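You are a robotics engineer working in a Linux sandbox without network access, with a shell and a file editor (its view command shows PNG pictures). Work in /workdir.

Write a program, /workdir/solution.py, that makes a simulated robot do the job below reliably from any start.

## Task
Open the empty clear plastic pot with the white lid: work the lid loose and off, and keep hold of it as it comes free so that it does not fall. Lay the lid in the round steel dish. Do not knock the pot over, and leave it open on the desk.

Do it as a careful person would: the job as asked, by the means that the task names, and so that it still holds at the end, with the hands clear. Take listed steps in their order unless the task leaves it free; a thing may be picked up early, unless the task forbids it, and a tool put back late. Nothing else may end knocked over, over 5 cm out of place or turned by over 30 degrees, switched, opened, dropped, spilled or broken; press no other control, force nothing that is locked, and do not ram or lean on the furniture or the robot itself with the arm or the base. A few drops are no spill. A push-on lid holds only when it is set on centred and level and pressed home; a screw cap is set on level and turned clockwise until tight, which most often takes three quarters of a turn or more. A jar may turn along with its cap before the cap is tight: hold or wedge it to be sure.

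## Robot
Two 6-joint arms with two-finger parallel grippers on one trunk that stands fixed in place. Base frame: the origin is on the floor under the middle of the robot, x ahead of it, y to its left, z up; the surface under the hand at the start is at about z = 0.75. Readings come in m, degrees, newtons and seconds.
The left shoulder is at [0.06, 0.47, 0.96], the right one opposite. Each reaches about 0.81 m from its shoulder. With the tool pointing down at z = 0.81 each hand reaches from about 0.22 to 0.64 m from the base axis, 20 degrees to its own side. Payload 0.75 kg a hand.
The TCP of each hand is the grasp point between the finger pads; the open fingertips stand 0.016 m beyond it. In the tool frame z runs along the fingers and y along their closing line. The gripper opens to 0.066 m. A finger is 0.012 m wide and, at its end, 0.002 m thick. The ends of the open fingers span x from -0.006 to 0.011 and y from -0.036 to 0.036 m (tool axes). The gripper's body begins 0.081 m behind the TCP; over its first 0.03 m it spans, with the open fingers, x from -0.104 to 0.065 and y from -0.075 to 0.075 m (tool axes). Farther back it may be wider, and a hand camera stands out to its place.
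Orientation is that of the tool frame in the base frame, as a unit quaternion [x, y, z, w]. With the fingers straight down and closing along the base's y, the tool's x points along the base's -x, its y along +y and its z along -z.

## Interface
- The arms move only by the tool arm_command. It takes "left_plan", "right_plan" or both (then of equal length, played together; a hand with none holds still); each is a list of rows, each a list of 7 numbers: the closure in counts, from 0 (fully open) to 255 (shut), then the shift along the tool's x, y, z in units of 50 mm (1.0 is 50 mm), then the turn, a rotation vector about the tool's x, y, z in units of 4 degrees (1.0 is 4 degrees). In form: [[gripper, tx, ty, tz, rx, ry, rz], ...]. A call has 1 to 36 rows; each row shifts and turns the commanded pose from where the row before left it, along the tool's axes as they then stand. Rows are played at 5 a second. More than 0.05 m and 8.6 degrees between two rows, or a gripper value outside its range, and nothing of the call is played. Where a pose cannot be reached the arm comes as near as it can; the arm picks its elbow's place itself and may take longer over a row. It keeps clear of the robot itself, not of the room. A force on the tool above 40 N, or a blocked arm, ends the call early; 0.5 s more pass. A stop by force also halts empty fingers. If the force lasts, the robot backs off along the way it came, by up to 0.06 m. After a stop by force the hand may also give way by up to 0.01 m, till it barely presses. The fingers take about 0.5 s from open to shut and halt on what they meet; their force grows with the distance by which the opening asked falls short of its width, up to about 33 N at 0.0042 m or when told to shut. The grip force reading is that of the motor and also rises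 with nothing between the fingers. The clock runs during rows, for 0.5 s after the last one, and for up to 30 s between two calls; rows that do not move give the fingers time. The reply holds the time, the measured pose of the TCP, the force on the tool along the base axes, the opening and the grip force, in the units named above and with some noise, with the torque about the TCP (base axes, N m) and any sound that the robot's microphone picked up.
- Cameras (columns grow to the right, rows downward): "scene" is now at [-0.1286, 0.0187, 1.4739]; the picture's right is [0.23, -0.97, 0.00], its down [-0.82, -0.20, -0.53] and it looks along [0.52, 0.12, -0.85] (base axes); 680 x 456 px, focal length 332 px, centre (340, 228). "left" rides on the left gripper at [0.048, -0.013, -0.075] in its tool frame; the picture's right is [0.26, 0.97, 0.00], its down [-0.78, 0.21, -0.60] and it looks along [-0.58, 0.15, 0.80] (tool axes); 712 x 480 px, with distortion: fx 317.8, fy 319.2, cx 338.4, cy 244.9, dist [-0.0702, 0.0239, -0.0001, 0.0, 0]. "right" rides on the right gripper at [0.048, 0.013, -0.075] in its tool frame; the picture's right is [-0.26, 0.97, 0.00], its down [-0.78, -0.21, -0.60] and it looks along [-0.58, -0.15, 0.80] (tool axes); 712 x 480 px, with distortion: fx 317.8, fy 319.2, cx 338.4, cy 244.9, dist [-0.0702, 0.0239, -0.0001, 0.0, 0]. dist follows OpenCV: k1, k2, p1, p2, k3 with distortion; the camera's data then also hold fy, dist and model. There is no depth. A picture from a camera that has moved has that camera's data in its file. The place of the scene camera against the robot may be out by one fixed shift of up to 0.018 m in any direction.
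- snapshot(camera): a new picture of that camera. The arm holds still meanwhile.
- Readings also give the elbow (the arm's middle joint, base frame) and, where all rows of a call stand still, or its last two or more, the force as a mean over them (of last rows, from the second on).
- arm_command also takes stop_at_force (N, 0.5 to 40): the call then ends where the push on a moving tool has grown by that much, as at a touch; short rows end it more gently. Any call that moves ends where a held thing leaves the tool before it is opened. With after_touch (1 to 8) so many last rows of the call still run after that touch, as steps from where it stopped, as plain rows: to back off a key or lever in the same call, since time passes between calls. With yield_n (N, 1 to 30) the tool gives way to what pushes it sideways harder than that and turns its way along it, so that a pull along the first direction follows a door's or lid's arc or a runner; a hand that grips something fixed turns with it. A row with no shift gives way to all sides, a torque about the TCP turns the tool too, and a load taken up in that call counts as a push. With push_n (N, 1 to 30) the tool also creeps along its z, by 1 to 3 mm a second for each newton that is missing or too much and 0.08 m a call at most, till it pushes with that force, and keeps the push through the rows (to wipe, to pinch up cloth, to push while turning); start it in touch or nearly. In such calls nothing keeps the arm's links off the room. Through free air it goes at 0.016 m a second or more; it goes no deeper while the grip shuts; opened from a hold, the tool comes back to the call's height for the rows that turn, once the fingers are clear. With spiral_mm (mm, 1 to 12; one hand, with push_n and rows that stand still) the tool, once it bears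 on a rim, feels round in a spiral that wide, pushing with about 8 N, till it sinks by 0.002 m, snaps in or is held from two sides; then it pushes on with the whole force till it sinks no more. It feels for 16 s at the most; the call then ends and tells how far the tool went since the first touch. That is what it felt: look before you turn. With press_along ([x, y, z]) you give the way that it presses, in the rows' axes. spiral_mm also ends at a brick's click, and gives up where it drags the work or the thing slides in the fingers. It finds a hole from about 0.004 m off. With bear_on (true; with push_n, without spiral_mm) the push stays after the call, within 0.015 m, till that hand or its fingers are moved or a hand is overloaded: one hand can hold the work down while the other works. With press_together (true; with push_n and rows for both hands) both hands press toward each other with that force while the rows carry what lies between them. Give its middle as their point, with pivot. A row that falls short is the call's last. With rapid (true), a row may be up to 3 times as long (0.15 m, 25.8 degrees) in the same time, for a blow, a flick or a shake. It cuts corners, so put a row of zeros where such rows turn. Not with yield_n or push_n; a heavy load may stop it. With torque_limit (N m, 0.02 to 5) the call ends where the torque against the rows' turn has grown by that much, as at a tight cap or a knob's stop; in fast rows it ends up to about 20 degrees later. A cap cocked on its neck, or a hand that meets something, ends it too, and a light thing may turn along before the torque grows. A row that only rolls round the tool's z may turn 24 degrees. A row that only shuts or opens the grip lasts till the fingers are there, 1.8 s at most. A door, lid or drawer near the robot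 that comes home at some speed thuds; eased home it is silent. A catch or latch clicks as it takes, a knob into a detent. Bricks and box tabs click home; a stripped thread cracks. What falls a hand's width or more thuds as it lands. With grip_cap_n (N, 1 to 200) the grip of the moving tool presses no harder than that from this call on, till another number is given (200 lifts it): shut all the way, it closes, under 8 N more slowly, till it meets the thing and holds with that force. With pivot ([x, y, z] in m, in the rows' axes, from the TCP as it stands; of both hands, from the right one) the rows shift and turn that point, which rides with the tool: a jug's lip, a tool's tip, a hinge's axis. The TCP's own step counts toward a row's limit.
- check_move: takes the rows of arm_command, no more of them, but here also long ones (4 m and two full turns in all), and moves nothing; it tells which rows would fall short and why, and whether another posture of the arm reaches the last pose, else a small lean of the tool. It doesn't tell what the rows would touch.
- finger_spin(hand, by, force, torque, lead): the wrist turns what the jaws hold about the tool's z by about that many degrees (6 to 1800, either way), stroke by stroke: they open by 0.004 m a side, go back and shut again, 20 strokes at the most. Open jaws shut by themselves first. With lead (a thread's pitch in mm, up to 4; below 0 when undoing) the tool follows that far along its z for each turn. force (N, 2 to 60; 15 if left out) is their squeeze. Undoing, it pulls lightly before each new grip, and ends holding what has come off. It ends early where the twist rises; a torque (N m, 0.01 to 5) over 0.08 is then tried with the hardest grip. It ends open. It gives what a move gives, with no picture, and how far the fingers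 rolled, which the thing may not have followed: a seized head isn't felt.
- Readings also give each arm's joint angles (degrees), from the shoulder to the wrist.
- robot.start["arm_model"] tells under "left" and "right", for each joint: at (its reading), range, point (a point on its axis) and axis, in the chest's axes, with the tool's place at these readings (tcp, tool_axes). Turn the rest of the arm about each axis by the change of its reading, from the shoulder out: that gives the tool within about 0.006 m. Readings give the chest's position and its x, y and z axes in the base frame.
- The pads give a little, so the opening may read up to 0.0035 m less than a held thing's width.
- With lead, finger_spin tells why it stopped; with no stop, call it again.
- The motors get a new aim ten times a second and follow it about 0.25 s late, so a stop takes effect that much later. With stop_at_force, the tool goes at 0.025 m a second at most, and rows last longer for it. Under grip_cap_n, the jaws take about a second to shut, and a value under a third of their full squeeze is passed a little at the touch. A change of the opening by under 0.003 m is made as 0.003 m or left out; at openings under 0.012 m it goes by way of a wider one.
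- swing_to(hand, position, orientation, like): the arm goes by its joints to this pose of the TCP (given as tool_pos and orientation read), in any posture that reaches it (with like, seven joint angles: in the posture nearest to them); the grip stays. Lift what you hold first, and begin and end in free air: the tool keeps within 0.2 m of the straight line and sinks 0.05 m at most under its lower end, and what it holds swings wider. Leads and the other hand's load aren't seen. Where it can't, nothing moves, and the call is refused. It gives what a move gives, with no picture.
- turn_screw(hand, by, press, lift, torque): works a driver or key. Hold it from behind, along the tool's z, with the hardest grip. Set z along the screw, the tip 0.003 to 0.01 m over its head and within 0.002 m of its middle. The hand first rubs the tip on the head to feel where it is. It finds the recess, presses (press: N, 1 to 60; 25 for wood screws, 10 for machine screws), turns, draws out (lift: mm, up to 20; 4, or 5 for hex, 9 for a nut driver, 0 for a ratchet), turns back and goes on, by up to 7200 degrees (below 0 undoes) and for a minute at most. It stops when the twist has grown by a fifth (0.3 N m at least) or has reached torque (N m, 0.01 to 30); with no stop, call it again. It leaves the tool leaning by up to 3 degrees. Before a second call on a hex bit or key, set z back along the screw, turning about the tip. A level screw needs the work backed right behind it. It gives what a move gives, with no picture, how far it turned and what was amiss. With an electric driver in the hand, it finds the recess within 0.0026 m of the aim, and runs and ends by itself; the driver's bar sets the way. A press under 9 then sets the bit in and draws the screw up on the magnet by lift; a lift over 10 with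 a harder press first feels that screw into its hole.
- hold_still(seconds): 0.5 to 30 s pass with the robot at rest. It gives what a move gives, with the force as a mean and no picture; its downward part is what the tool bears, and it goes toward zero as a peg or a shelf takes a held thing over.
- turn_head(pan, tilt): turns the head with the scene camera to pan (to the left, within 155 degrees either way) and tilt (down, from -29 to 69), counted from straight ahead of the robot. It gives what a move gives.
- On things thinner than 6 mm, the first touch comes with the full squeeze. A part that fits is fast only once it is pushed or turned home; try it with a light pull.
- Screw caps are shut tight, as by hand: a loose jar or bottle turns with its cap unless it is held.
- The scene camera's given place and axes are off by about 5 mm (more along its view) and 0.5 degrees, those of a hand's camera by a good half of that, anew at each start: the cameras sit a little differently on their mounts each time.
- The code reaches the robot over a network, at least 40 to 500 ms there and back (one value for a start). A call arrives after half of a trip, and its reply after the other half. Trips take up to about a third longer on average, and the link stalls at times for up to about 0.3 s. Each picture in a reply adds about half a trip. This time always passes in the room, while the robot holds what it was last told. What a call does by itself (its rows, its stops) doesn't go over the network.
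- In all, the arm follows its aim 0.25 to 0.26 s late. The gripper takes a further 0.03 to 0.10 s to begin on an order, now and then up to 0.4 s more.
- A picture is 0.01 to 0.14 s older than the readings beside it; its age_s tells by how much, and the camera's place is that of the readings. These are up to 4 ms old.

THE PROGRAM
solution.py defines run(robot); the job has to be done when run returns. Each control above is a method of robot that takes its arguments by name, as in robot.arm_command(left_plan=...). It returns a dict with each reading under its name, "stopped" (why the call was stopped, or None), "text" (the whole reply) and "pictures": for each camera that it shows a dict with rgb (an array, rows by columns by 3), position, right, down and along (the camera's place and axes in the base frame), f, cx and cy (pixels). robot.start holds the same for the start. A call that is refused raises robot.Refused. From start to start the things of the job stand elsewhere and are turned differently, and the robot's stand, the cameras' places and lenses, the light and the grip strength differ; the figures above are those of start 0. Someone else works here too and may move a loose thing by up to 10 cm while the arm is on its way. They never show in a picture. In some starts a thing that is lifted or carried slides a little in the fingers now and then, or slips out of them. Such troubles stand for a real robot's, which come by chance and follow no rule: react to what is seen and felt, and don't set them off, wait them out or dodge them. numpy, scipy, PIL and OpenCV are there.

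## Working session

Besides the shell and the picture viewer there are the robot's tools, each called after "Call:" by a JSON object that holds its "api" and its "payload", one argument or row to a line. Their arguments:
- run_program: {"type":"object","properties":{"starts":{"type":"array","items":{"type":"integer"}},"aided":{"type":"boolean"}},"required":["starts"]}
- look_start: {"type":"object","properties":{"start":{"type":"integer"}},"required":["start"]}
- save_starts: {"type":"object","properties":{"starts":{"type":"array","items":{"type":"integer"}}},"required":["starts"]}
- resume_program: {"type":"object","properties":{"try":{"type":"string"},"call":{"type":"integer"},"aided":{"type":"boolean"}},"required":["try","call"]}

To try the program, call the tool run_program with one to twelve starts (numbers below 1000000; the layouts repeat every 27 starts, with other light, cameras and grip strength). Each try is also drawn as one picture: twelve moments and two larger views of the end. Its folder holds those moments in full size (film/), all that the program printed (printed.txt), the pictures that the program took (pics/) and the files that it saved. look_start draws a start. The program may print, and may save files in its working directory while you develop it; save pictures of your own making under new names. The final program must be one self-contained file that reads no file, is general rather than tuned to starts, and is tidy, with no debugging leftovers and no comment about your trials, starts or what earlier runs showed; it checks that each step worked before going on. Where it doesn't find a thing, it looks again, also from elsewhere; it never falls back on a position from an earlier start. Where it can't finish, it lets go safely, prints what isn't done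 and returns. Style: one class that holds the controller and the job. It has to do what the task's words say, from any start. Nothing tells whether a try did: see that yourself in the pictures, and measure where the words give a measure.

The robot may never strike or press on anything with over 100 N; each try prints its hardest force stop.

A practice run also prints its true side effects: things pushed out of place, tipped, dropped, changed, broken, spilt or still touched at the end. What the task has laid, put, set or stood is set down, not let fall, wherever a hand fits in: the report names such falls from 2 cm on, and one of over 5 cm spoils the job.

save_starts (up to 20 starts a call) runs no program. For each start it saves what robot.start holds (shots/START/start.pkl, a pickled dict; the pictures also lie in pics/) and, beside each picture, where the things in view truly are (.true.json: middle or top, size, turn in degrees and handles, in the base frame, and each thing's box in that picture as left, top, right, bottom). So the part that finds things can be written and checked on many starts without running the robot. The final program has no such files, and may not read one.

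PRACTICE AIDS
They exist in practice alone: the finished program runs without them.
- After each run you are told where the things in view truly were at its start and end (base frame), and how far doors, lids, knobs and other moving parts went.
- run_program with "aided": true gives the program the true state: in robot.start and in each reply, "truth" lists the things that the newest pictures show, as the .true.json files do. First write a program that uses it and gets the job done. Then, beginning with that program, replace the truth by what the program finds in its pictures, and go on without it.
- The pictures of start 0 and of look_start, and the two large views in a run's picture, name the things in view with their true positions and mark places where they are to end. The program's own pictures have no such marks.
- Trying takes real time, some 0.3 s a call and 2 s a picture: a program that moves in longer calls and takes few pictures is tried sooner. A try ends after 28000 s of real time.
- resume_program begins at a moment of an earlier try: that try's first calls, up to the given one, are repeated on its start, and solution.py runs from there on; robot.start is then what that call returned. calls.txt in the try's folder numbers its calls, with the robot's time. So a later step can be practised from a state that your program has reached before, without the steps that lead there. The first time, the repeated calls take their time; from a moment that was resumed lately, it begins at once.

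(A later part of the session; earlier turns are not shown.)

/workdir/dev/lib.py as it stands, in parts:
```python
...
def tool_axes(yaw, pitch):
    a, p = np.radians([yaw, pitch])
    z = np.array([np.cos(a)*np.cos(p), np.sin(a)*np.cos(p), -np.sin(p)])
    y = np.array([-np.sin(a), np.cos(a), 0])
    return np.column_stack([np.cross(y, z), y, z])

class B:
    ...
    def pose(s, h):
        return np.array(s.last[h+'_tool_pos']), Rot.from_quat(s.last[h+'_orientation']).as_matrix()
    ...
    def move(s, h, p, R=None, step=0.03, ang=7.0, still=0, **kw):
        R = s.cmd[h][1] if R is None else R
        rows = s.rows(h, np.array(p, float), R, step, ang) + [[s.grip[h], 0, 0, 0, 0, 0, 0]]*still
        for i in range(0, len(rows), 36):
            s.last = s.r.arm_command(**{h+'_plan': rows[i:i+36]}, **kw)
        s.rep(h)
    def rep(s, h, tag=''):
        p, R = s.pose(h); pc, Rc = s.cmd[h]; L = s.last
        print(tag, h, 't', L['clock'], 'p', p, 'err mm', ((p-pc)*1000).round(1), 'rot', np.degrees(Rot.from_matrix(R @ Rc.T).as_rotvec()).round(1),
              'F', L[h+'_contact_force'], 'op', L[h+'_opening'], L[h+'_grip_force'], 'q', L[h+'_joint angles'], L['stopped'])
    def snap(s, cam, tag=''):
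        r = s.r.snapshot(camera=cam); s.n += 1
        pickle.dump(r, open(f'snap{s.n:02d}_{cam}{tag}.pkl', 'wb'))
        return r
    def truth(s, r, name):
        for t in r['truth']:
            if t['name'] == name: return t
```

View /tmp/a.png

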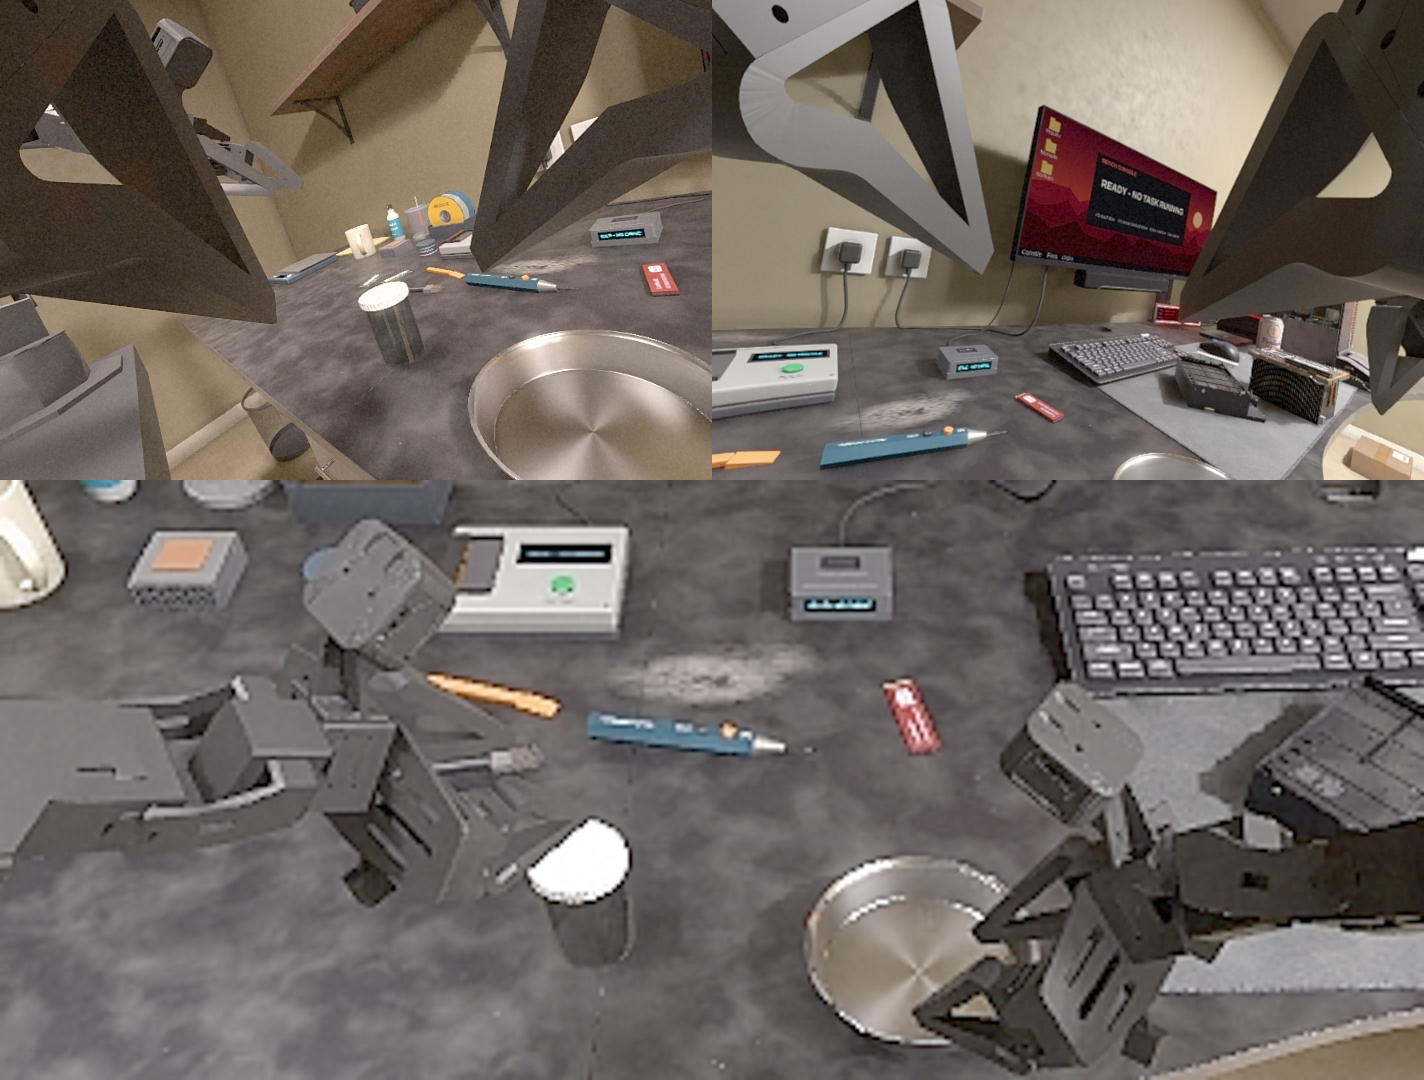

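```bash
cd /workdir; cat >> dev/lib.py <<'EOF'

SIDE = {'left': -1.0, 'right': 1.0}
UP, OFF, FORE, HAND = 0.3, 0.05955, 0.3, 0.2
R0 = np.array([[0, 0, 1.], [0, 1, 0], [-1, 0, 0]])
def shoulder(h): return np.array([0.06, -0.47*SIDE[h], 0.96])
def E(seq, a): return Rot.from_euler(seq, a, degrees=True).as_matrix()
def fk(h, q, L=None):
    up, off, fore, hand = L if L is not None else (UP, OFF, FORE, HAND)
    s = SIDE[h]
    A = E('ZY', [s*q[0], q[1]]); F = E('ZY', [s*q[0], q[1]+q[3]-90])
    T = F @ E('XYX', [s*q[4], q[5], s*q[6]]) @ R0
    return shoulder(h) + A @ [off, 0, up] + F[:, 0]*fore + T[:, 2]*hand, T
def ik(h, p, R, sign):
    s = SIDE[h]
    w = p - R[:, 2]*HAND - shoulder(h)
    d = np.linalg.norm(w); u = np.hypot(UP, OFF)
    if d >= u+FORE: return None
    yaw = np.degrees(np.arctan2(w[1], w[0])); el = np.degrees(np.arcsin(w[2]/d))
    a = np.degrees(np.arccos((u*u+d*d-FORE**2)/(2*u*d))); b = np.degrees(np.arccos((FORE**2+d*d-u*u)/(2*FORE*d)))
    q2 = 90-el-a-np.degrees(np.arctan2(OFF, UP)); fp = b-el
    e = Rot.from_matrix(E('ZY', [yaw, fp]).T @ R @ R0.T).as_euler('XYX', degrees=True)
    if sign < 0: e = np.array([(e[0]) % 360-180, -e[1], (e[2]) % 360-180])
    return np.array([s*yaw, q2, 0, fp+90-q2, s*e[0], e[1], s*e[2]])
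EOF
cat > /tmp/t.py <<'EOF'
import sys; sys.path.insert(0,'dev')
from lib import *
from scipy.optimize import least_squares
D=[]
for i in range(27):
    s=pickle.load(open(f'shots/{i}/start.pkl','rb'))
    for h in SIDE: D.append((h,s[h+'_joint angles'],np.array(s[h+'_tool_pos']),Rot.from_quat(s[h+'_orientation']).as_matrix()))
    o=[]
    for h in SIDE:
        c=s['pictures'][h]; R=Rot.from_quat(s[h+'_orientation']).as_matrix()
        o+=[R.T@(c['position']-s[h+'_tool_pos']),(R.T@c['along']).round(2),c['f'],c['cx'],c['cy'],c['rgb'].shape[:2]]
    c=s['pictures']['scene']
    print(i,*o,c['position'],c['f'])
f=lambda L:np.concatenate([fk(h,q,L)[0]-p for h,q,p,R in D])
print(np.abs(f(None)).max()); r=least_squares(f,[.3,.06,.3,.2]);print(r.x,np.abs(r.fun).max())
for h,q,p,R in D[:4]: print(q,ik(h,p,R,1))
EOF
python3 /tmp/t.py
```

```text
0 [ 0.0486 -0.0128 -0.0747] [-0.58  0.15  0.8 ] 317.8 338.4 244.9 (480, 712) [ 0.0481  0.013  -0.0751] [-0.58 -0.15  0.8 ] 317.8 338.4 244.9 (480, 712) [-0.1286  0.0187  1.4739] 332.5
1 [ 0.0481 -0.0128 -0.0748] [-0.58  0.15  0.8 ] 317.8 338.4 244.9 (480, 712) [ 0.0487  0.0127 -0.075 ] [-0.58 -0.15  0.8 ] 317.8 338.4 244.9 (480, 712) [-0.1286  0.0189  1.474 ] 268.9
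2 [ 0.0484 -0.0129 -0.0748] [-0.58  0.15  0.8 ] 317.8 338.4 244.9 (480, 712) [ 0.0483  0.0135 -0.0749] [-0.58 -0.15  0.8 ] 317.8 338.4 244.9 (480, 712) [-0.1359 -0.0172  1.4672] 286.9
3 [ 0.0481 -0.0126 -0.0748] [-0.58  0.15  0.8 ] 317.8 338.4 244.9 (480, 712) [ 0.0482  0.0122 -0.0748] [-0.58 -0.15  0.8 ] 317.8 338.4 244.9 (480, 712) [-0.1332 -0.0102  1.4683] 326.4
4 [ 0.0477 -0.0126 -0.0748] [-0.58  0.15  0.8 ] 317.8 338.4 244.9 (480, 712) [ 0.0486  0.0124 -0.0751] [-0.58 -0.15  0.8 ] 317.8 338.4 244.9 (480, 712) [-0.1299 -0.029   1.4758] 261.4
5 [ 0.0481 -0.0128 -0.0749] [-0.58  0.15  0.8 ] 317.8 338.4 244.9 (480, 712) [ 0.0481  0.0124 -0.0749] [-0.58 -0.15  0.8 ] 317.8 338.4 244.9 (480, 712) [-0.1179 -0.0381  1.4943] 260.4
6 [ 0.0478 -0.0126 -0.0747] [-0.58  0.15  0.8 ] 317.8 338.4 244.9 (480, 712) [ 0.0481  0.0124 -0.075 ] [-0.58 -0.15  0.8 ] 317.8 338.4 244.9 (480, 712) [-0.1052  0.0296  1.5124] 259.6
7 [ 0.0481 -0.0125 -0.0746] [-0.58  0.15  0.8 ] 317.8 338.4 244.9 (480, 712) [ 0.0492  0.0123 -0.0747] [-0.58 -0.15  0.8 ] 317.8 338.4 244.9 (480, 712) [-0.1369 -0.0334  1.4711] 301.4
8 [ 0.0482 -0.0127 -0.0747] [-0.58  0.15  0.8 ] 317.8 338.4 244.9 (480, 712) [ 0.0481  0.0122 -0.0748] [-0.58 -0.15  0.8 ] 317.8 338.4 244.9 (480, 712) [-0.1209  0.0346  1.4883] 289.8
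9 [ 0.0484 -0.0125 -0.0747] [-0.58  0.15  0.8 ] 317.8 338.4 244.9 (480, 712) [ 0.048   0.0128 -0.075 ] [-0.58 -0.15  0.8 ] 317.8 338.4 244.9 (480, 712) [-0.1116  0.0112  1.4931] 276.7
10 [ 0.0484 -0.0128 -0.0746] [-0.58  0.15  0.8 ] 317.8 338.4 244.9 (480, 712) [ 0.0477  0.0129 -0.0748] [-0.58 -0.15  0.8 ] 317.8 338.4 244.9 (480, 712) [-0.1268  0.0031  1.4736] 352.0
11 [ 0.0481 -0.0129 -0.0749] [-0.58  0.15  0.8 ] 317.8 338.4 244.9 (480, 712) [ 0.0486  0.0126 -0.0748] [-0.58 -0.15  0.8 ] 317.8 338.4 244.9 (480, 712) [-0.1226 -0.0136  1.4792] 322.8
12 [ 0.0478 -0.0126 -0.0749] [-0.58  0.15  0.8 ] 317.8 338.4 244.9 (480, 712) [ 0.048   0.0125 -0.0746] [-0.58 -0.15  0.8 ] 317.8 338.4 244.9 (480, 712) [-0.1113  0.0106  1.4934] 302.0
13 [ 0.0478 -0.0129 -0.0747] [-0.57  0.15  0.8 ] 317.8 338.4 244.9 (480, 712) [ 0.0484  0.0127 -0.075 ] [-0.58 -0.15  0.8 ] 317.8 338.4 244.9 (480, 712) [-0.1283 -0.0026  1.4722] 311.3
14 [ 0.0479 -0.0127 -0.0749] [-0.57  0.15  0.8 ] 317.8 338.4 244.9 (480, 712) [ 0.0482  0.0123 -0.0749] [-0.58 -0.15  0.8 ] 317.8 338.4 244.9 (480, 712) [-0.115   0.0042  1.4872] 313.3
15 [ 0.0484 -0.0123 -0.075 ] [-0.58  0.15  0.8 ] 317.8 338.4 244.9 (480, 712) [ 0.0475  0.0123 -0.0748] [-0.58 -0.15  0.8 ] 317.8 338.4 244.9 (480, 712) [-0.1118 -0.0102  1.4925] 348.4
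16 [ 0.0482 -0.0123 -0.0751] [-0.57  0.15  0.8 ] 317.8 338.4 244.9 (480, 712) [ 0.0478  0.0126 -0.0749] [-0.58 -0.15  0.8 ] 317.8 338.4 244.9 (480, 712) [-0.1251  0.0205  1.478 ] 274.8
17 [ 0.0483 -0.0129 -0.0747] [-0.58  0.15  0.8 ] 317.8 338.4 244.9 (480, 712) [ 0.0487  0.0123 -0.075 ] [-0.58 -0.15  0.8 ] 317.8 338.4 244.9 (480, 712) [-0.1237 -0.0128  1.4777] 276.5
18 [ 0.0483 -0.013  -0.0747] [-0.58  0.15  0.8 ] 317.8 338.4 244.9 (480, 712) [ 0.0475  0.0126 -0.075 ] [-0.58 -0.15  0.8 ] 317.8 338.4 244.9 (480, 712) [-0.114  -0.0278  1.4946] 282.6
19 [ 0.0488 -0.0129 -0.075 ] [-0.58  0.15  0.8 ] 317.8 338.4 244.9 (480, 712) [ 0.0479  0.0133 -0.075 ] [-0.58 -0.15  0.8 ] 317.8 338.4 244.9 (480, 712) [-0.1311  0.0023  1.4695] 305.6
20 [ 0.0481 -0.0126 -0.0752] [-0.58  0.15  0.8 ] 317.8 338.4 244.9 (480, 712) [ 0.048   0.0127 -0.0751] [-0.58 -0.15  0.8 ] 317.8 338.4 244.9 (480, 712) [-0.1243 -0.0045  1.4762] 331.2
21 [ 0.0482 -0.0125 -0.0747] [-0.58  0.15  0.8 ] 317.8 338.4 244.9 (480, 712) [ 0.048   0.0124 -0.0748] [-0.58 -0.15  0.8 ] 317.8 338.4 244.9 (480, 712) [-0.1322  0.0096  1.4691] 324.9
22 [ 0.0481 -0.0124 -0.0749] [-0.58  0.15  0.8 ] 317.8 338.4 244.9 (480, 712) [ 0.0481  0.0121 -0.075 ] [-0.58 -0.15  0.8 ] 317.8 338.4 244.9 (480, 712) [-0.1284  0.023   1.4753] 254.1
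23 [ 0.0479 -0.0127 -0.0748] [-0.58  0.15  0.8 ] 317.8 338.4 244.9 (480, 712) [ 0.0485  0.0126 -0.075 ] [-0.58 -0.15  0.8 ] 317.8 338.4 244.9 (480, 712) [-0.1183  0.0021  1.4829] 262.8
24 [ 0.0485 -0.0129 -0.075 ] [-0.58  0.15  0.8 ] 317.8 338.4 244.9 (480, 712) [ 0.0487  0.013  -0.0748] [-0.58 -0.15  0.8 ] 317.8 338.4 244.9 (480, 712) [-0.1297  0.0292  1.476 ] 314.8
25 [ 0.0479 -0.013  -0.0749] [-0.58  0.15  0.8 ] 317.8 338.4 244.9 (480, 712) [ 0.0485  0.0128 -0.0749] [-0.58 -0.15  0.8 ] 317.8 338.4 244.9 (480, 712) [-0.114  -0.0382  1.5006] 277.7
26 [ 0.048  -0.0122 -0.0749] [-0.58  0.15  0.8 ] 317.8 338.4 244.9 (480, 712) [ 0.048   0.0121 -0.0749] [-0.58 -0.15  0.8 ] 317.8 338.4 244.9 (480, 712) [-0.1076  0.0134  1.5001] 270.3
0.0008136551066448838
[0.2997 0.0598 0.2998 0.1994] 0.0005762949862100353
[38.4, -0.8, 0.0, 80.6, -0.1, 100.8, 38.3] [ 38.3641  -0.8008   0.      80.5888   0.0146 100.7847  38.2521]
[55.1, 33.2, 0.0, 47.4, 0.1, 100.2, 55.0] [ 55.1258  33.1989   0.      47.3121   0.0492 100.2211  55.1342]
[53.0, 22.6, 0.0, 73.6, 0.0, 84.6, 52.9] [53.0424 22.6038  0.     73.5746 -0.0481 84.6465 52.9327]
[50.9, 11.9, 0.0, 79.5, 0.1, 89.1, 50.8] [50.9421 11.9074  0.     79.4235  0.1388 89.225  50.825 ]
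```

```bash
cd /workdir; cat >> dev/lib.py <<'EOF'

def _swing(s, h, p, R, sign):
    p = np.array(p, float); q = ik(h, p, R, sign)
    s.last = s.r.swing_to(hand=h, position=p.tolist(), orientation=Rot.from_matrix(R).as_quat().tolist(), like=q.tolist())
    s.cmd[h] = (p, R); s.rep(h, 'swing')
B.swing = _swing
def _rep(s, h, tag=''):
    p, R = s.pose(h); pc, Rc = s.cmd[h]; L = s.last
    q = np.array(L[h+'_joint angles']); qc = ik(h, pc, Rc, np.sign(q[5]))
    print(tag, h, 't', L['clock'], 'p', p, 'err', ((p-pc)*1000).round(1), 'F', L.get(h+'_mean force', L[h+'_contact_force']), 'op', L[h+'_opening'], L[h+'_grip_force'], 'q', np.delete(q, 2),
          'dq', None if qc is None else np.delete(q-qc, 2).round(2), L['stopped'] or '', L.get('sound', ''))
B.rep = _rep
EOF
cat > dev/e2.py <<'EOF'
def run(robot):
    b = B(robot)
    pot = np.array(b.truth(robot.start, 'cotton bud pot')['centre'])
    robot.turn_head(pan=0, tilt=50)
    d = pot - shoulder('left'); yl = np.degrees(np.arctan2(d[1], d[0])) - 20
    d = pot - shoulder('right'); yr = np.degrees(np.arctan2(d[1], d[0])) + 20
    RL = tool_axes(yl, 25); ul = tool_axes(yl, 0)[:, 2]
    RR = tool_axes(yr, 60); ur = tool_axes(yr, 0)[:, 2]
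    b.move('right', [0.35, -0.18, 1.0], RR)
    b.move('left', pot - ul*0.02 + [0, 0, 0.14], tool_axes(yl, 65)); b.snap('left')
    b.swing('left', pot - ul*0.10 + [0, 0, 0.11], RL, -1); b.snap('left')
    b.move('left', pot - ul*0.10 + [0, 0, 0.06], still=2); b.snap('left')
    b.move('left', pot - ul*0.10 + [0, 0, 0.015], still=2); b.snap('left')
    b.move('left', pot - ul*0.06 + [0, 0, 0.015], still=2); b.snap('left')
    b.snap('scene')
    b.move('right', pot - ur*0.03 + [0, 0, 0.14], still=2); b.snap('right')
    b.move('right', pot - ur*0.02 + [0, 0, 0.09], still=2); b.snap('right'); b.snap('left'); b.snap('scene')
    for h in ('left', 'right'):
        c = b.cmd[h][0] + ([0, 0, 0.02] if h == 'right' else -ul*0.04 + [0, 0, 0.02])
        b.move(h, c)
        for ax in np.eye(3):
            for sg in (1, -1):
                b.move(h, c + ax*sg*0.015); b.move(h, c, still=2, step=0.005)
EOF
cat dev/lib.py dev/e2.py > solution.py
```

```text
(no output)
```

Call:
{"api": "run_program", "payload": {
  "starts": [1],
  "aided": true
}}

```text
start 1: the program ran to its end; ended at 59 s after 45 calls; force stops 0; side effects: none; picture: runs/004_start1/film.png
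truly, at the start (base frame, m): cotton bud pot middle [0.424, 0.022, 0.791], turned 53.0 degrees; dish top [0.477, -0.154, 0.764], turned -145.0 degrees; bud pot lid middle [0.424, 0.022, 0.831], turned 53.0 degrees; steel parts dish middle [0.477, -0.154, 0.771], turned -145.0 degrees; dust brush middle [0.592, 0.186, 0.755], turned -79.0 degrees; unscrew key middle [0.619, -0.003, 0.77], slid to -0.0 (shut 0.0, open 0.002); tighten key middle [0.615, -0.024, 0.77], slid to -0.0 (shut 0.0, open 0.002); electric screwdriver middle [0.621, 0.009, 0.759], turned -99.0 degrees; screwdriver bit middle [0.607, -0.077, 0.759], turned to 0.0 degrees (shut 0.0, open 360.0); paste spreader middle [0.675, 0.17, 0.754], turned -106.0 degrees; red solid state drive middle [0.65, -0.165, 0.753], turned 104.0 degrees; spare memory module middle [0.655, 0.29, 0.752], turned -109.0 degrees
truly, at the end (base frame, m): cotton bud pot middle [0.424, 0.022, 0.791], turned 53.0 degrees; dish top [0.477, -0.154, 0.764], turned -145.0 degrees; bud pot lid middle [0.424, 0.022, 0.831], turned 53.0 degrees; steel parts dish middle [0.477, -0.154, 0.771], turned -145.0 degrees; tighten key middle [0.615, -0.024, 0.77], slid to -0.0 (shut 0.0, open 0.002); unscrew key middle [0.619, -0.003, 0.77], slid to -0.0 (shut 0.0, open 0.002); screwdriver bit middle [0.607, -0.077, 0.759], turned to 0.0 degrees (shut 0.0, open 360.0); electric screwdriver middle [0.621, 0.009, 0.759], turned -99.0 degrees; dust brush middle [0.592, 0.186, 0.755], turned -79.0 degrees; red solid state drive middle [0.65, -0.165, 0.753], turned 104.0 degrees; paste spreader middle [0.675, 0.17, 0.754], turned -106.0 degrees; spare memory module middle [0.655, 0.29, 0.752], turned -109.0 degrees; returned memory module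 middle [0.635, 0.355, 0.752], turned -76.0 degrees; drive dock middle [0.8, -0.11, 0.765], turned -90.0 degrees; memory tester middle [0.8, 0.15, 0.77], turned -90.0 degrees; control key middle [0.685, -0.316, 0.77], slid to -0.0 (shut 0.0, open 0.003)
truly, parts that move: unscrew key slides from 0 (shut) to 2 (open) mm: -0 at the start, -0 to -0 on the way, -0 at the end; tighten key slides from 0 (shut) to 2 (open) mm: -0 at the start, -0 to -0 on the way, -0 at the end; screwdriver bit turns from 0 (shut) to 360 (open) degrees: 0 at the start, 0 to 0 on the way, 0 at the end; control key slides from 0 (shut) to 3 (open) mm: -0 at the start, -0 to -0 on the way, -0 at the end; short flex cable turns from -60 (shut) to 60 (open) degrees: -0 at the start, -0 to -0 on the way, -0 at the end; menu key slides from 0 (shut) to 3 (open) mm: -0 at the start, -0 to -0 on the way, -0 at the end; aerial lead turns from -60 (shut) to 60 (open) degrees: -0.1 at the start, -0.1 to -0.1 on the way, -0.1 at the end; test key slides from 0 (shut) to 2 (open) mm: -0 at the start, -0 to -0 on the way, -0 at the end
096] err [ -5.2   2.4 -16.4] F [6.05, -4.48, -11.87] op 0.0659 0.0 q [ 33.9  33.4 125.  -47.9 -47.5  18.8] dq [ 0.08  2.06  0.02  0.09 -0.14 -0.42]  
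 right t 41.5 p [ 0.4175 -0.001   0.8851] err [ -0.8  -3.8 -15.9] F [-6.0, -5.9, -7.6] op 0.0659 0.1 q [ 48.6  35.6  75.7  17.6  44.  -34.9] dq [-0.2   1.33  0.47  0.15 -0.16 -0.47]  
 right t 42.4 p [0.432  0.0006 0.9044] err [-1.3 -2.2  3.4] F [-16.0, -17.2, -1.8] op 0.0659 0.1 q [ 47.5  35.5  72.4  17.6  45.9 -35.5] dq [-0.04 -0.78  0.74 -0.11 -0.12 -0.13]  
 right t 44.3 p [0.4193 0.0018 0.8901] err [  1.   -1.  -10.9] F [13.7, 13.56, 0.27] op 0.0659 0.1 q [ 48.6  35.6  74.7  17.5  44.5 -34.7] dq [-0.2   1.33 -0.53  0.05  0.34 -0.27]  
 right t 45.3 p [0.4047 0.0014 0.8817] err [  1.4  -1.4 -19.3] F [16.6, 19.1, -3.9] op 0.0659 0.0 q [ 49.9  34.7  77.8  17.2  42.8 -33.7] dq [-0.22  2.31 -0.75  0.09  0.37 -0.37]  
 right t 47.2 p [0.4158 0.0013 0.8955] err [-2.5 -1.5 -5.5] F [-10.92, -10.89, -4.23] op 0.0659 0.0 q [ 48.9  34.5  75.8  17.2  44.1 -34.3] dq [ 0.1   0.23  0.57 -0.25 -0.06  0.13]  
 right t 48.2 p [0.4191 0.0152 0.9052] err [ 0.8 -2.6  4.2] F [-15.0, -18.5, -1.6] op 0.0659 0.0 q [ 49.7  35.9  71.7  16.3  45.6 -32.5] dq [-0.21 -0.66  0.55  0.03  0.03 -0.23]  
 right t 49.9 p [0.4173 0.0042 0.8879] err [ -1.    1.4 -13.1] F [14.14, 17.07, -0.53] op 0.0659 0.1 q [ 49.   36.   74.4  17.1  44.7 -34.2] dq [ 0.2   1.73 -0.83 -0.35  0.54  0.23]  
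 right t 50.9 p [ 0.4171 -0.0117  0.8848] err [ -1.2   0.5 -16.2] F [16.3, 19.0, -2.9] op 0.0659 0.0 q [ 47.8  34.2  78.2  18.4  43.5 -36.5] dq [ 0.15  2.08 -0.82 -0.27  0.56  0.16]  
 right t 52.6 p [0.4186 0.0006 0.9021] err [ 0.3 -2.2  1.1] F [-13.07, -15.19, -2.59] op 0.0659 0.2 q [ 48.6  34.   75.6  17.4  44.2 -34.6] dq [-0.2  -0.27  0.37 -0.05  0.04 -0.17]  
 right t 53.5 p [ 0.4177 -0.0002  0.9067] err [-0.6 -3.  -9.3] F [-7.3, -9.1, -5.3] op 0.0659 0.0 q [ 48.6  33.9  74.4  16.8  46.4 -33.7] dq [-0.2   0.62  0.44  0.01  0.07 -0.21]  
 right t 55.5 p [0.4207 0.0033 0.9082] err [2.4 0.5 7.2] F [4.95, 5.1, 5.89] op 0.0659 0.0 q [ 48.7  34.   74.5  17.1  44.8 -34.2] dq [-0.1  -0.27 -0.73 -0.35  0.64  0.23]  
 right t 56.5 p [0.4203 0.0037 0.8957] err [2.  0.9 9.7] F [3.7, 3.5, 6.7] op 0.0659 0.0 q [ 48.7  34.7  75.7  17.9  42.6 -35.1] dq [-0.1  -0.67 -0.64 -0.27  0.53  0.31]  
 right t 58.4 p [0.4173 0.0006 0.8932] err [-1.  -2.2 -7.8] F [-8.48, -10.03, -3.99] op 0.0659 0.1 q [ 48.7  34.7  75.8  17.5  43.9 -34.7] dq [-0.1   0.43  0.57  0.05 -0.26 -0.27]
```

```bash
cd /workdir; head -24 runs/004_start1/printed.txt | cut -c1-220; cat > dev/mont.py <<'EOF'
import sys,glob,cv2,numpy as np
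def mont(files,out='/tmp/a.png',cols=3,sc=0.75,g=0.7):
    ims=[]
    for f in files:
        im=cv2.imread(f)
        if 'scene' in f: im=cv2.resize(im[90:330,160:516],(712,480),interpolation=cv2.INTER_CUBIC)
        elif im.shape[:2]==(480,712): im=im[::-1,::-1]
        else: im=cv2.resize(im,(712,480))
        im=(255*(im/255.)**g).astype('uint8')
        im=cv2.resize(im,None,fx=sc,fy=sc,interpolation=cv2.INTER_AREA)
        cv2.putText(im,f.replace('runs/','').replace('pics/','')[:-4],(4,14),0,0.45,(0,255,255),1); ims.append(im)
    while len(ims)%cols: ims.append(ims[0]*0)
    cv2.imwrite(out,np.vstack([np.hstack(ims[i:i+cols]) for i in range(0,len(ims),cols)]))
if __name__=='__main__':
    mont(sys.argv[3:],cols=int(sys.argv[1]),sc=float(sys.argv[2]))
EOF
python3 dev/mont.py 3 0.8 $(ls runs/004_start1/pics/*.png | tail -n +4)
```

```text
 right t 4.5 p [ 0.3513 -0.1793  0.9931] err [ 1.3  0.7 -6.9] F [12.4, 10.6, 2.1] op 0.0659 0.1 q [ 36.5  -2.7 111.2  23.1  50.  -48.6] dq [-0.08  1.09 -0.06  0.05 -0.11 -0.28]  
 left t 7.4 p [0.4156 0.0413 0.9398] err [-1.9  0.4  8.8] F [-2.6, 2.3, 4.0] op 0.0659 0.0 q [ 46.8  26.8  78.7  12.6  51.7 -29.7] dq [ 0.16 -1.03  0.02 -0.28  0.52  0.68]  
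swing left t 10.5 p [0.39   0.117  0.8839] err [ -1.3   0.5 -17.1] F [10.3, -9.8, -8.3] op 0.0659 0.1 q [ 34.   20.2 125.4 -58.7 -39.4  33.6] dq [ 0.18  2.21 -0.19  0.11  0.31 -0.48]  
 left t 12.4 p [0.3906 0.1168 0.8485] err [-0.7  0.3 -2.5] F [1.05, -1.71, 5.53] op 0.0659 0.0 q [ 33.9  27.  125.5 -51.3 -44.4  23.6] dq [ 0.08  0.29 -0.11 -0.39  0.36  0.16]  
 left t 14.3 p [0.3856 0.1198 0.7993] err [-5.7  3.3 -6.7] F [-8.62, 5.03, 7.86] op 0.0659 0.0 q [ 33.9  35.5 124.9 -46.3 -49.3  16.1] dq [ 0.08  0.38  0.73 -0.25  0.08 -0.22]  
 left t 16.2 p [0.3987 0.0825 0.8014] err [-5.7  3.8 -4.6] F [-8.81, 8.14, 7.03] op 0.0659 0.2 q [ 37.7  37.7 117.7 -44.9 -44.9  19.2] dq [ 0.04  0.03  0.97 -0.13 -0.03 -0.42]  
 right t 19.4 p [ 0.4146 -0.0106  0.934 ] err [-0.9 -3.8  3. ] F [-13.43, -15.73, -2.68] op 0.0659 0.1 q [ 48.1  29.5  76.9  16.9  47.  -34.1] dq [-0.22 -1.06  1.23  0.11 -0.43 -0.4 ]  
 right t 21.4 p [0.42   0.0004 0.885 ] err [ 1.7 -2.4  4. ] F [-7.96, -10.09, 2.65] op 0.0659 0.0 q [ 48.5  35.3  76.8  18.3  41.8 -35.9] dq [-0.3  -0.46  0.13 -0.12  0.42 -0.15]  
 left t 23.6 p [0.3894 0.1174 0.8075] err [ -1.9   0.9 -18.5] F [9.5, -6.5, -11.5] op 0.0659 0.1 q [ 33.9  33.9 124.2 -48.1 -47.   19.2] dq [ 0.08  2.56 -0.78 -0.11  0.36 -0.02]  
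 left t 24.5 p [0.3986 0.1215 0.8111] err [ -7.7   5.  -14.9] F [-7.9, 3.9, -2.3] op 0.0659 0.1 q [ 32.3  33.8 123.  -51.  -47.   21.1] dq [-0.11  1.4   0.85 -0.12 -0.35 -0.49]  
 left t 26.5 p [0.3882 0.1211 0.8085] err [ -3.1   4.6 -17.5] F [10.52, -6.05, -11.26] op 0.0659 0.1 q [ 33.5  33.5 124.9 -48.3 -47.3  19.2] dq [-0.32  2.16 -0.08 -0.31  0.06 -0.02]  
 left t 27.4 p [0.3741 0.1214 0.8087] err [ -2.2   4.9 -17.3] F [10.5, -6.8, -11.8] op 0.0659 0.0 q [ 34.9  32.5 127.5 -45.7 -48.   17. ] dq [-0.44  2.15 -0.22 -0.63  0.13  0.03]  
 left t 29.4 p [0.3846 0.1203 0.8141] err [ -6.7   3.8 -11.9] F [-7.77, 4.28, -0.9] op 0.0659 0.2 q [ 33.8  32.5 125.7 -48.1 -47.6  18.8] dq [-0.02  1.16  0.72 -0.11 -0.24 -0.42]  
 left t 30.3 p [0.3882 0.1328 0.8119] err [ -3.1   1.3 -14.1] F [8.3, -6.9, -7.4] op 0.0659 0.1 q [ 31.7  32.5 126.5 -49.8 -48.5  18.8] dq [ 0.12  1.82 -0.28 -0.01  0.27 -0.04]  
 left t 32.0 p [0.3855 0.1213 0.8143] err [ -5.8   4.8 -11.7] F [-6.79, 6.22, -0.68] op 0.0659 0.0 q [ 33.6  32.5 125.7 -48.3 -47.6  18.8] dq [-0.22  1.16  0.72 -0.31 -0.24 -0.42]  
 left t 33.0 p [0.3873 0.1059 0.8185] err [-4.   4.4 -7.5] F [-9.2, 8.2, 7.1] op 0.0659 0.0 q [ 35.7  32.7 123.8 -46.5 -46.3  18.9] dq [-0.24  0.64  0.75 -0.18 -0.41 -0.73]  
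 left t 34.7 p [0.3894 0.1169 0.8153] err [ -1.9   0.4 -10.7] F [6.28, -6.31, -3.23] op 0.0659 0.1 q [ 33.9  32.8 124.6 -48.  -47.2  18.9] dq [ 0.08  1.46 -0.38 -0.01  0.16 -0.32]  
 left t 35.7 p [0.3887 0.1176 0.8242] err [ -2.6   1.1 -16.8] F [9.4, -5.6, -12.7] op 0.0659 0.0 q [ 33.9  30.9 125.  -49.4 -45.9  21.2] dq [ 0.08  2.35 -0.41  0.27 -0.1  -0.47]  
 left t 37.6 p [0.3888 0.1174 0.8221] err [-2.5  0.9 -3.9] F [-4.34, 2.87, 7.18] op 0.0659 0.0 q [ 33.9  31.6 125.1 -48.3 -46.9  19.5] dq [ 0.08  0.26  0.12 -0.31  0.46  0.28]  
 left t 38.6 p [0.3867 0.1192 0.807 ] err [-4.6  2.7 -4. ] F [-10.1, 6.3, 8.4] op 0.0659 0.1 q [ 33.9  34.1 125.1 -46.8 -48.3  17.3] dq [ 0.08 -0.07  0.7  -0.29  0.58  0.29]  
 left t 40.5 p [0.3861 0.1189 0.8096] err [ -5.2   2.4 -16.4] F [6.05, -4.48, -11.87] op 0.0659 0.0 q [ 33.9  33.4 125.  -47.9 -47.5  18.8] dq [ 0.08  2.06  0.02  0.09 -0.14 -0.42]  
 right t 41.5 p [ 0.4175 -0.001   0.8851] err [ -0.8  -3.8 -15.9] F [-6.0, -5.9, -7.6] op 0.0659 0.1 q [ 48.6  35.6  75.7  17.6  44.  -34.9] dq [-0.2   1.33  0.47  0.15 -0.16 -0.47]  
 right t 42.4 p [0.432  0.0006 0.9044] err [-1.3 -2.2  3.4] F [-16.0, -17.2, -1.8] op 0.0659 0.1 q [ 47.5  35.5  72.4  17.6  45.9 -35.5] dq [-0.04 -0.78  0.74 -0.11 -0.12 -0.13]  
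 right t 44.3 p [0.4193 0.0018 0.8901] err [  1.   -1.  -10.9] F [13.7, 13.56, 0.27] op 0.0659 0.1 q [ 48.6  35.6  74.7  17.5  44.5 -34.7] dq [-0.2   1.33 -0.53  0.05  0.34 -0.27]  
```

View /tmp/a.png

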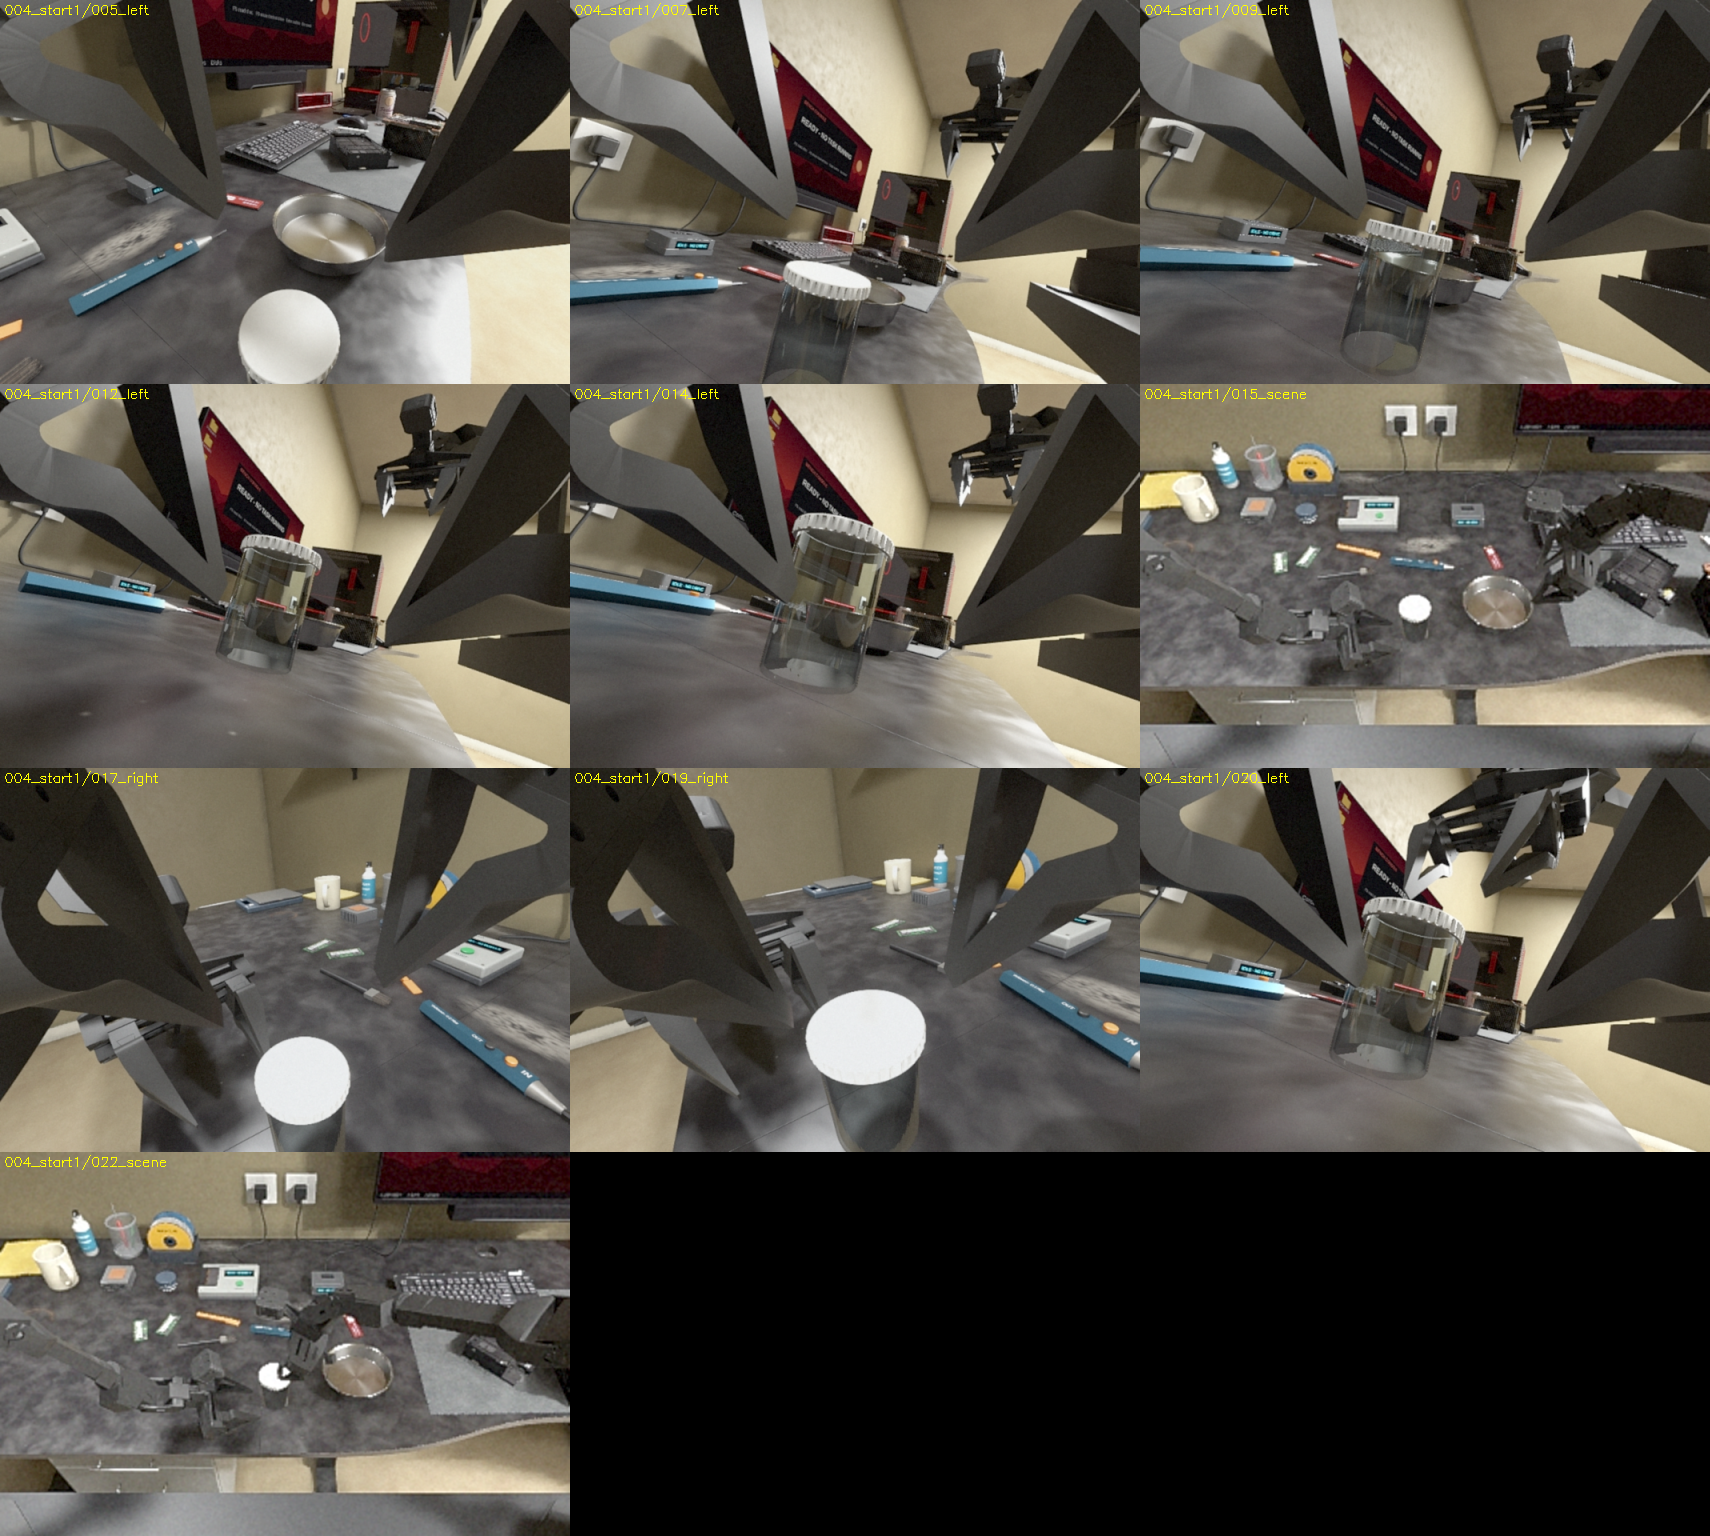

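```bash
cd /workdir; python3 -c "
import cv2,numpy as np
d='runs/004_start1/pics/'
def c(f,x,y,w=200,h=150):
    im=cv2.imread(d+f)[::-1,::-1][y:y+h,x:x+w]
    return cv2.resize(im,None,fx=4,fy=4,interpolation=cv2.INTER_CUBIC)
cv2.imwrite('/tmp/a.png',np.vstack([np.hstack([c('014_left.png',240,140),c('007_left.png',220,290)]),np.hstack([c('019_right.png',270,260),c('005_left.png',260,330)])]))"
```

```text
(no output)
```

View /tmp/a.png

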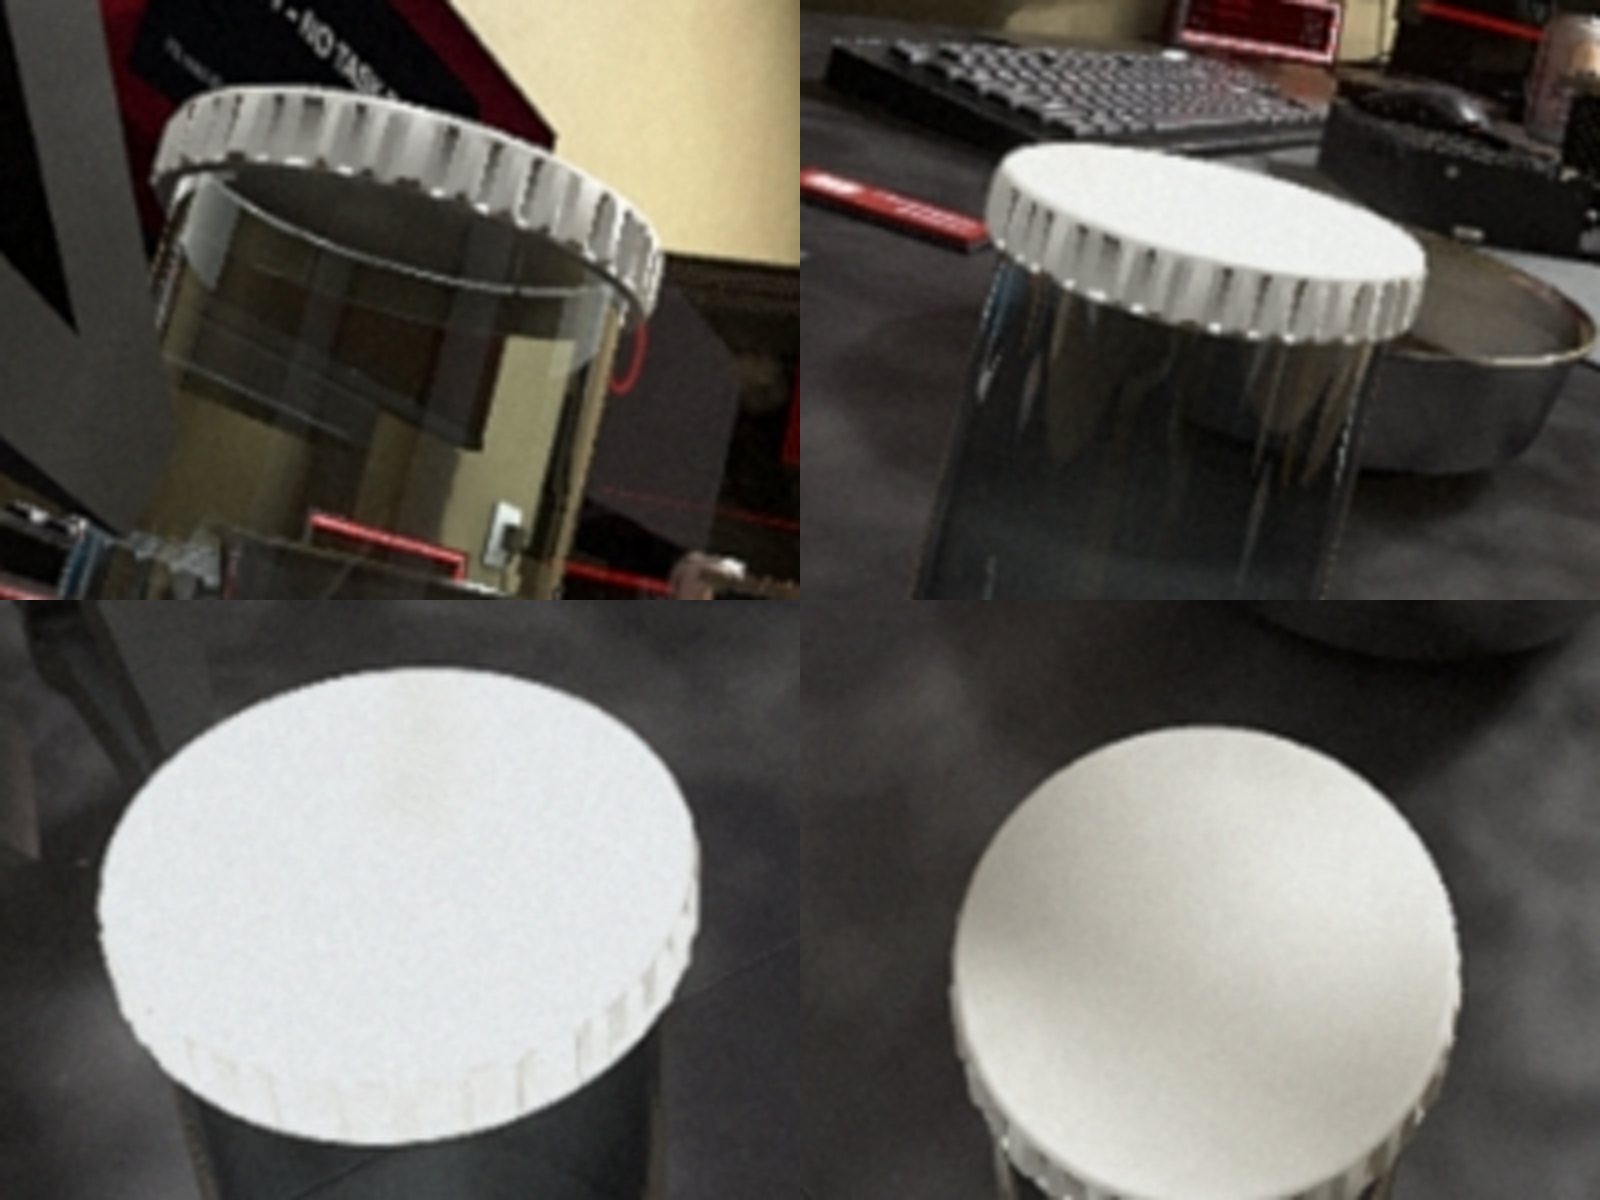

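```bash
cd /workdir; cat > dev/e3.py <<'EOF'
def run(robot):
    b = B(robot)
    b.swing('left', [0.45, 0.55, 1.15], tool_axes(20, -20), -1)
    b.swing('right', [0.35, -0.1, 1.15], tool_axes(55, -20), -1)
    for g in (0, 64, 128, 192, 255, 0):
        b.last = robot.arm_command(left_plan=[[g,0,0,0,0,0,0]]*2, right_plan=[[g,0,0,0,0,0,0]]*2)
        print(g, b.last['left_opening'], b.last['right_opening'], b.last['left_grip_force'])
        b.snap('left'); b.snap('right')
EOF
cat dev/lib.py dev/e3.py > solution.py
```

```text
(no output)
```

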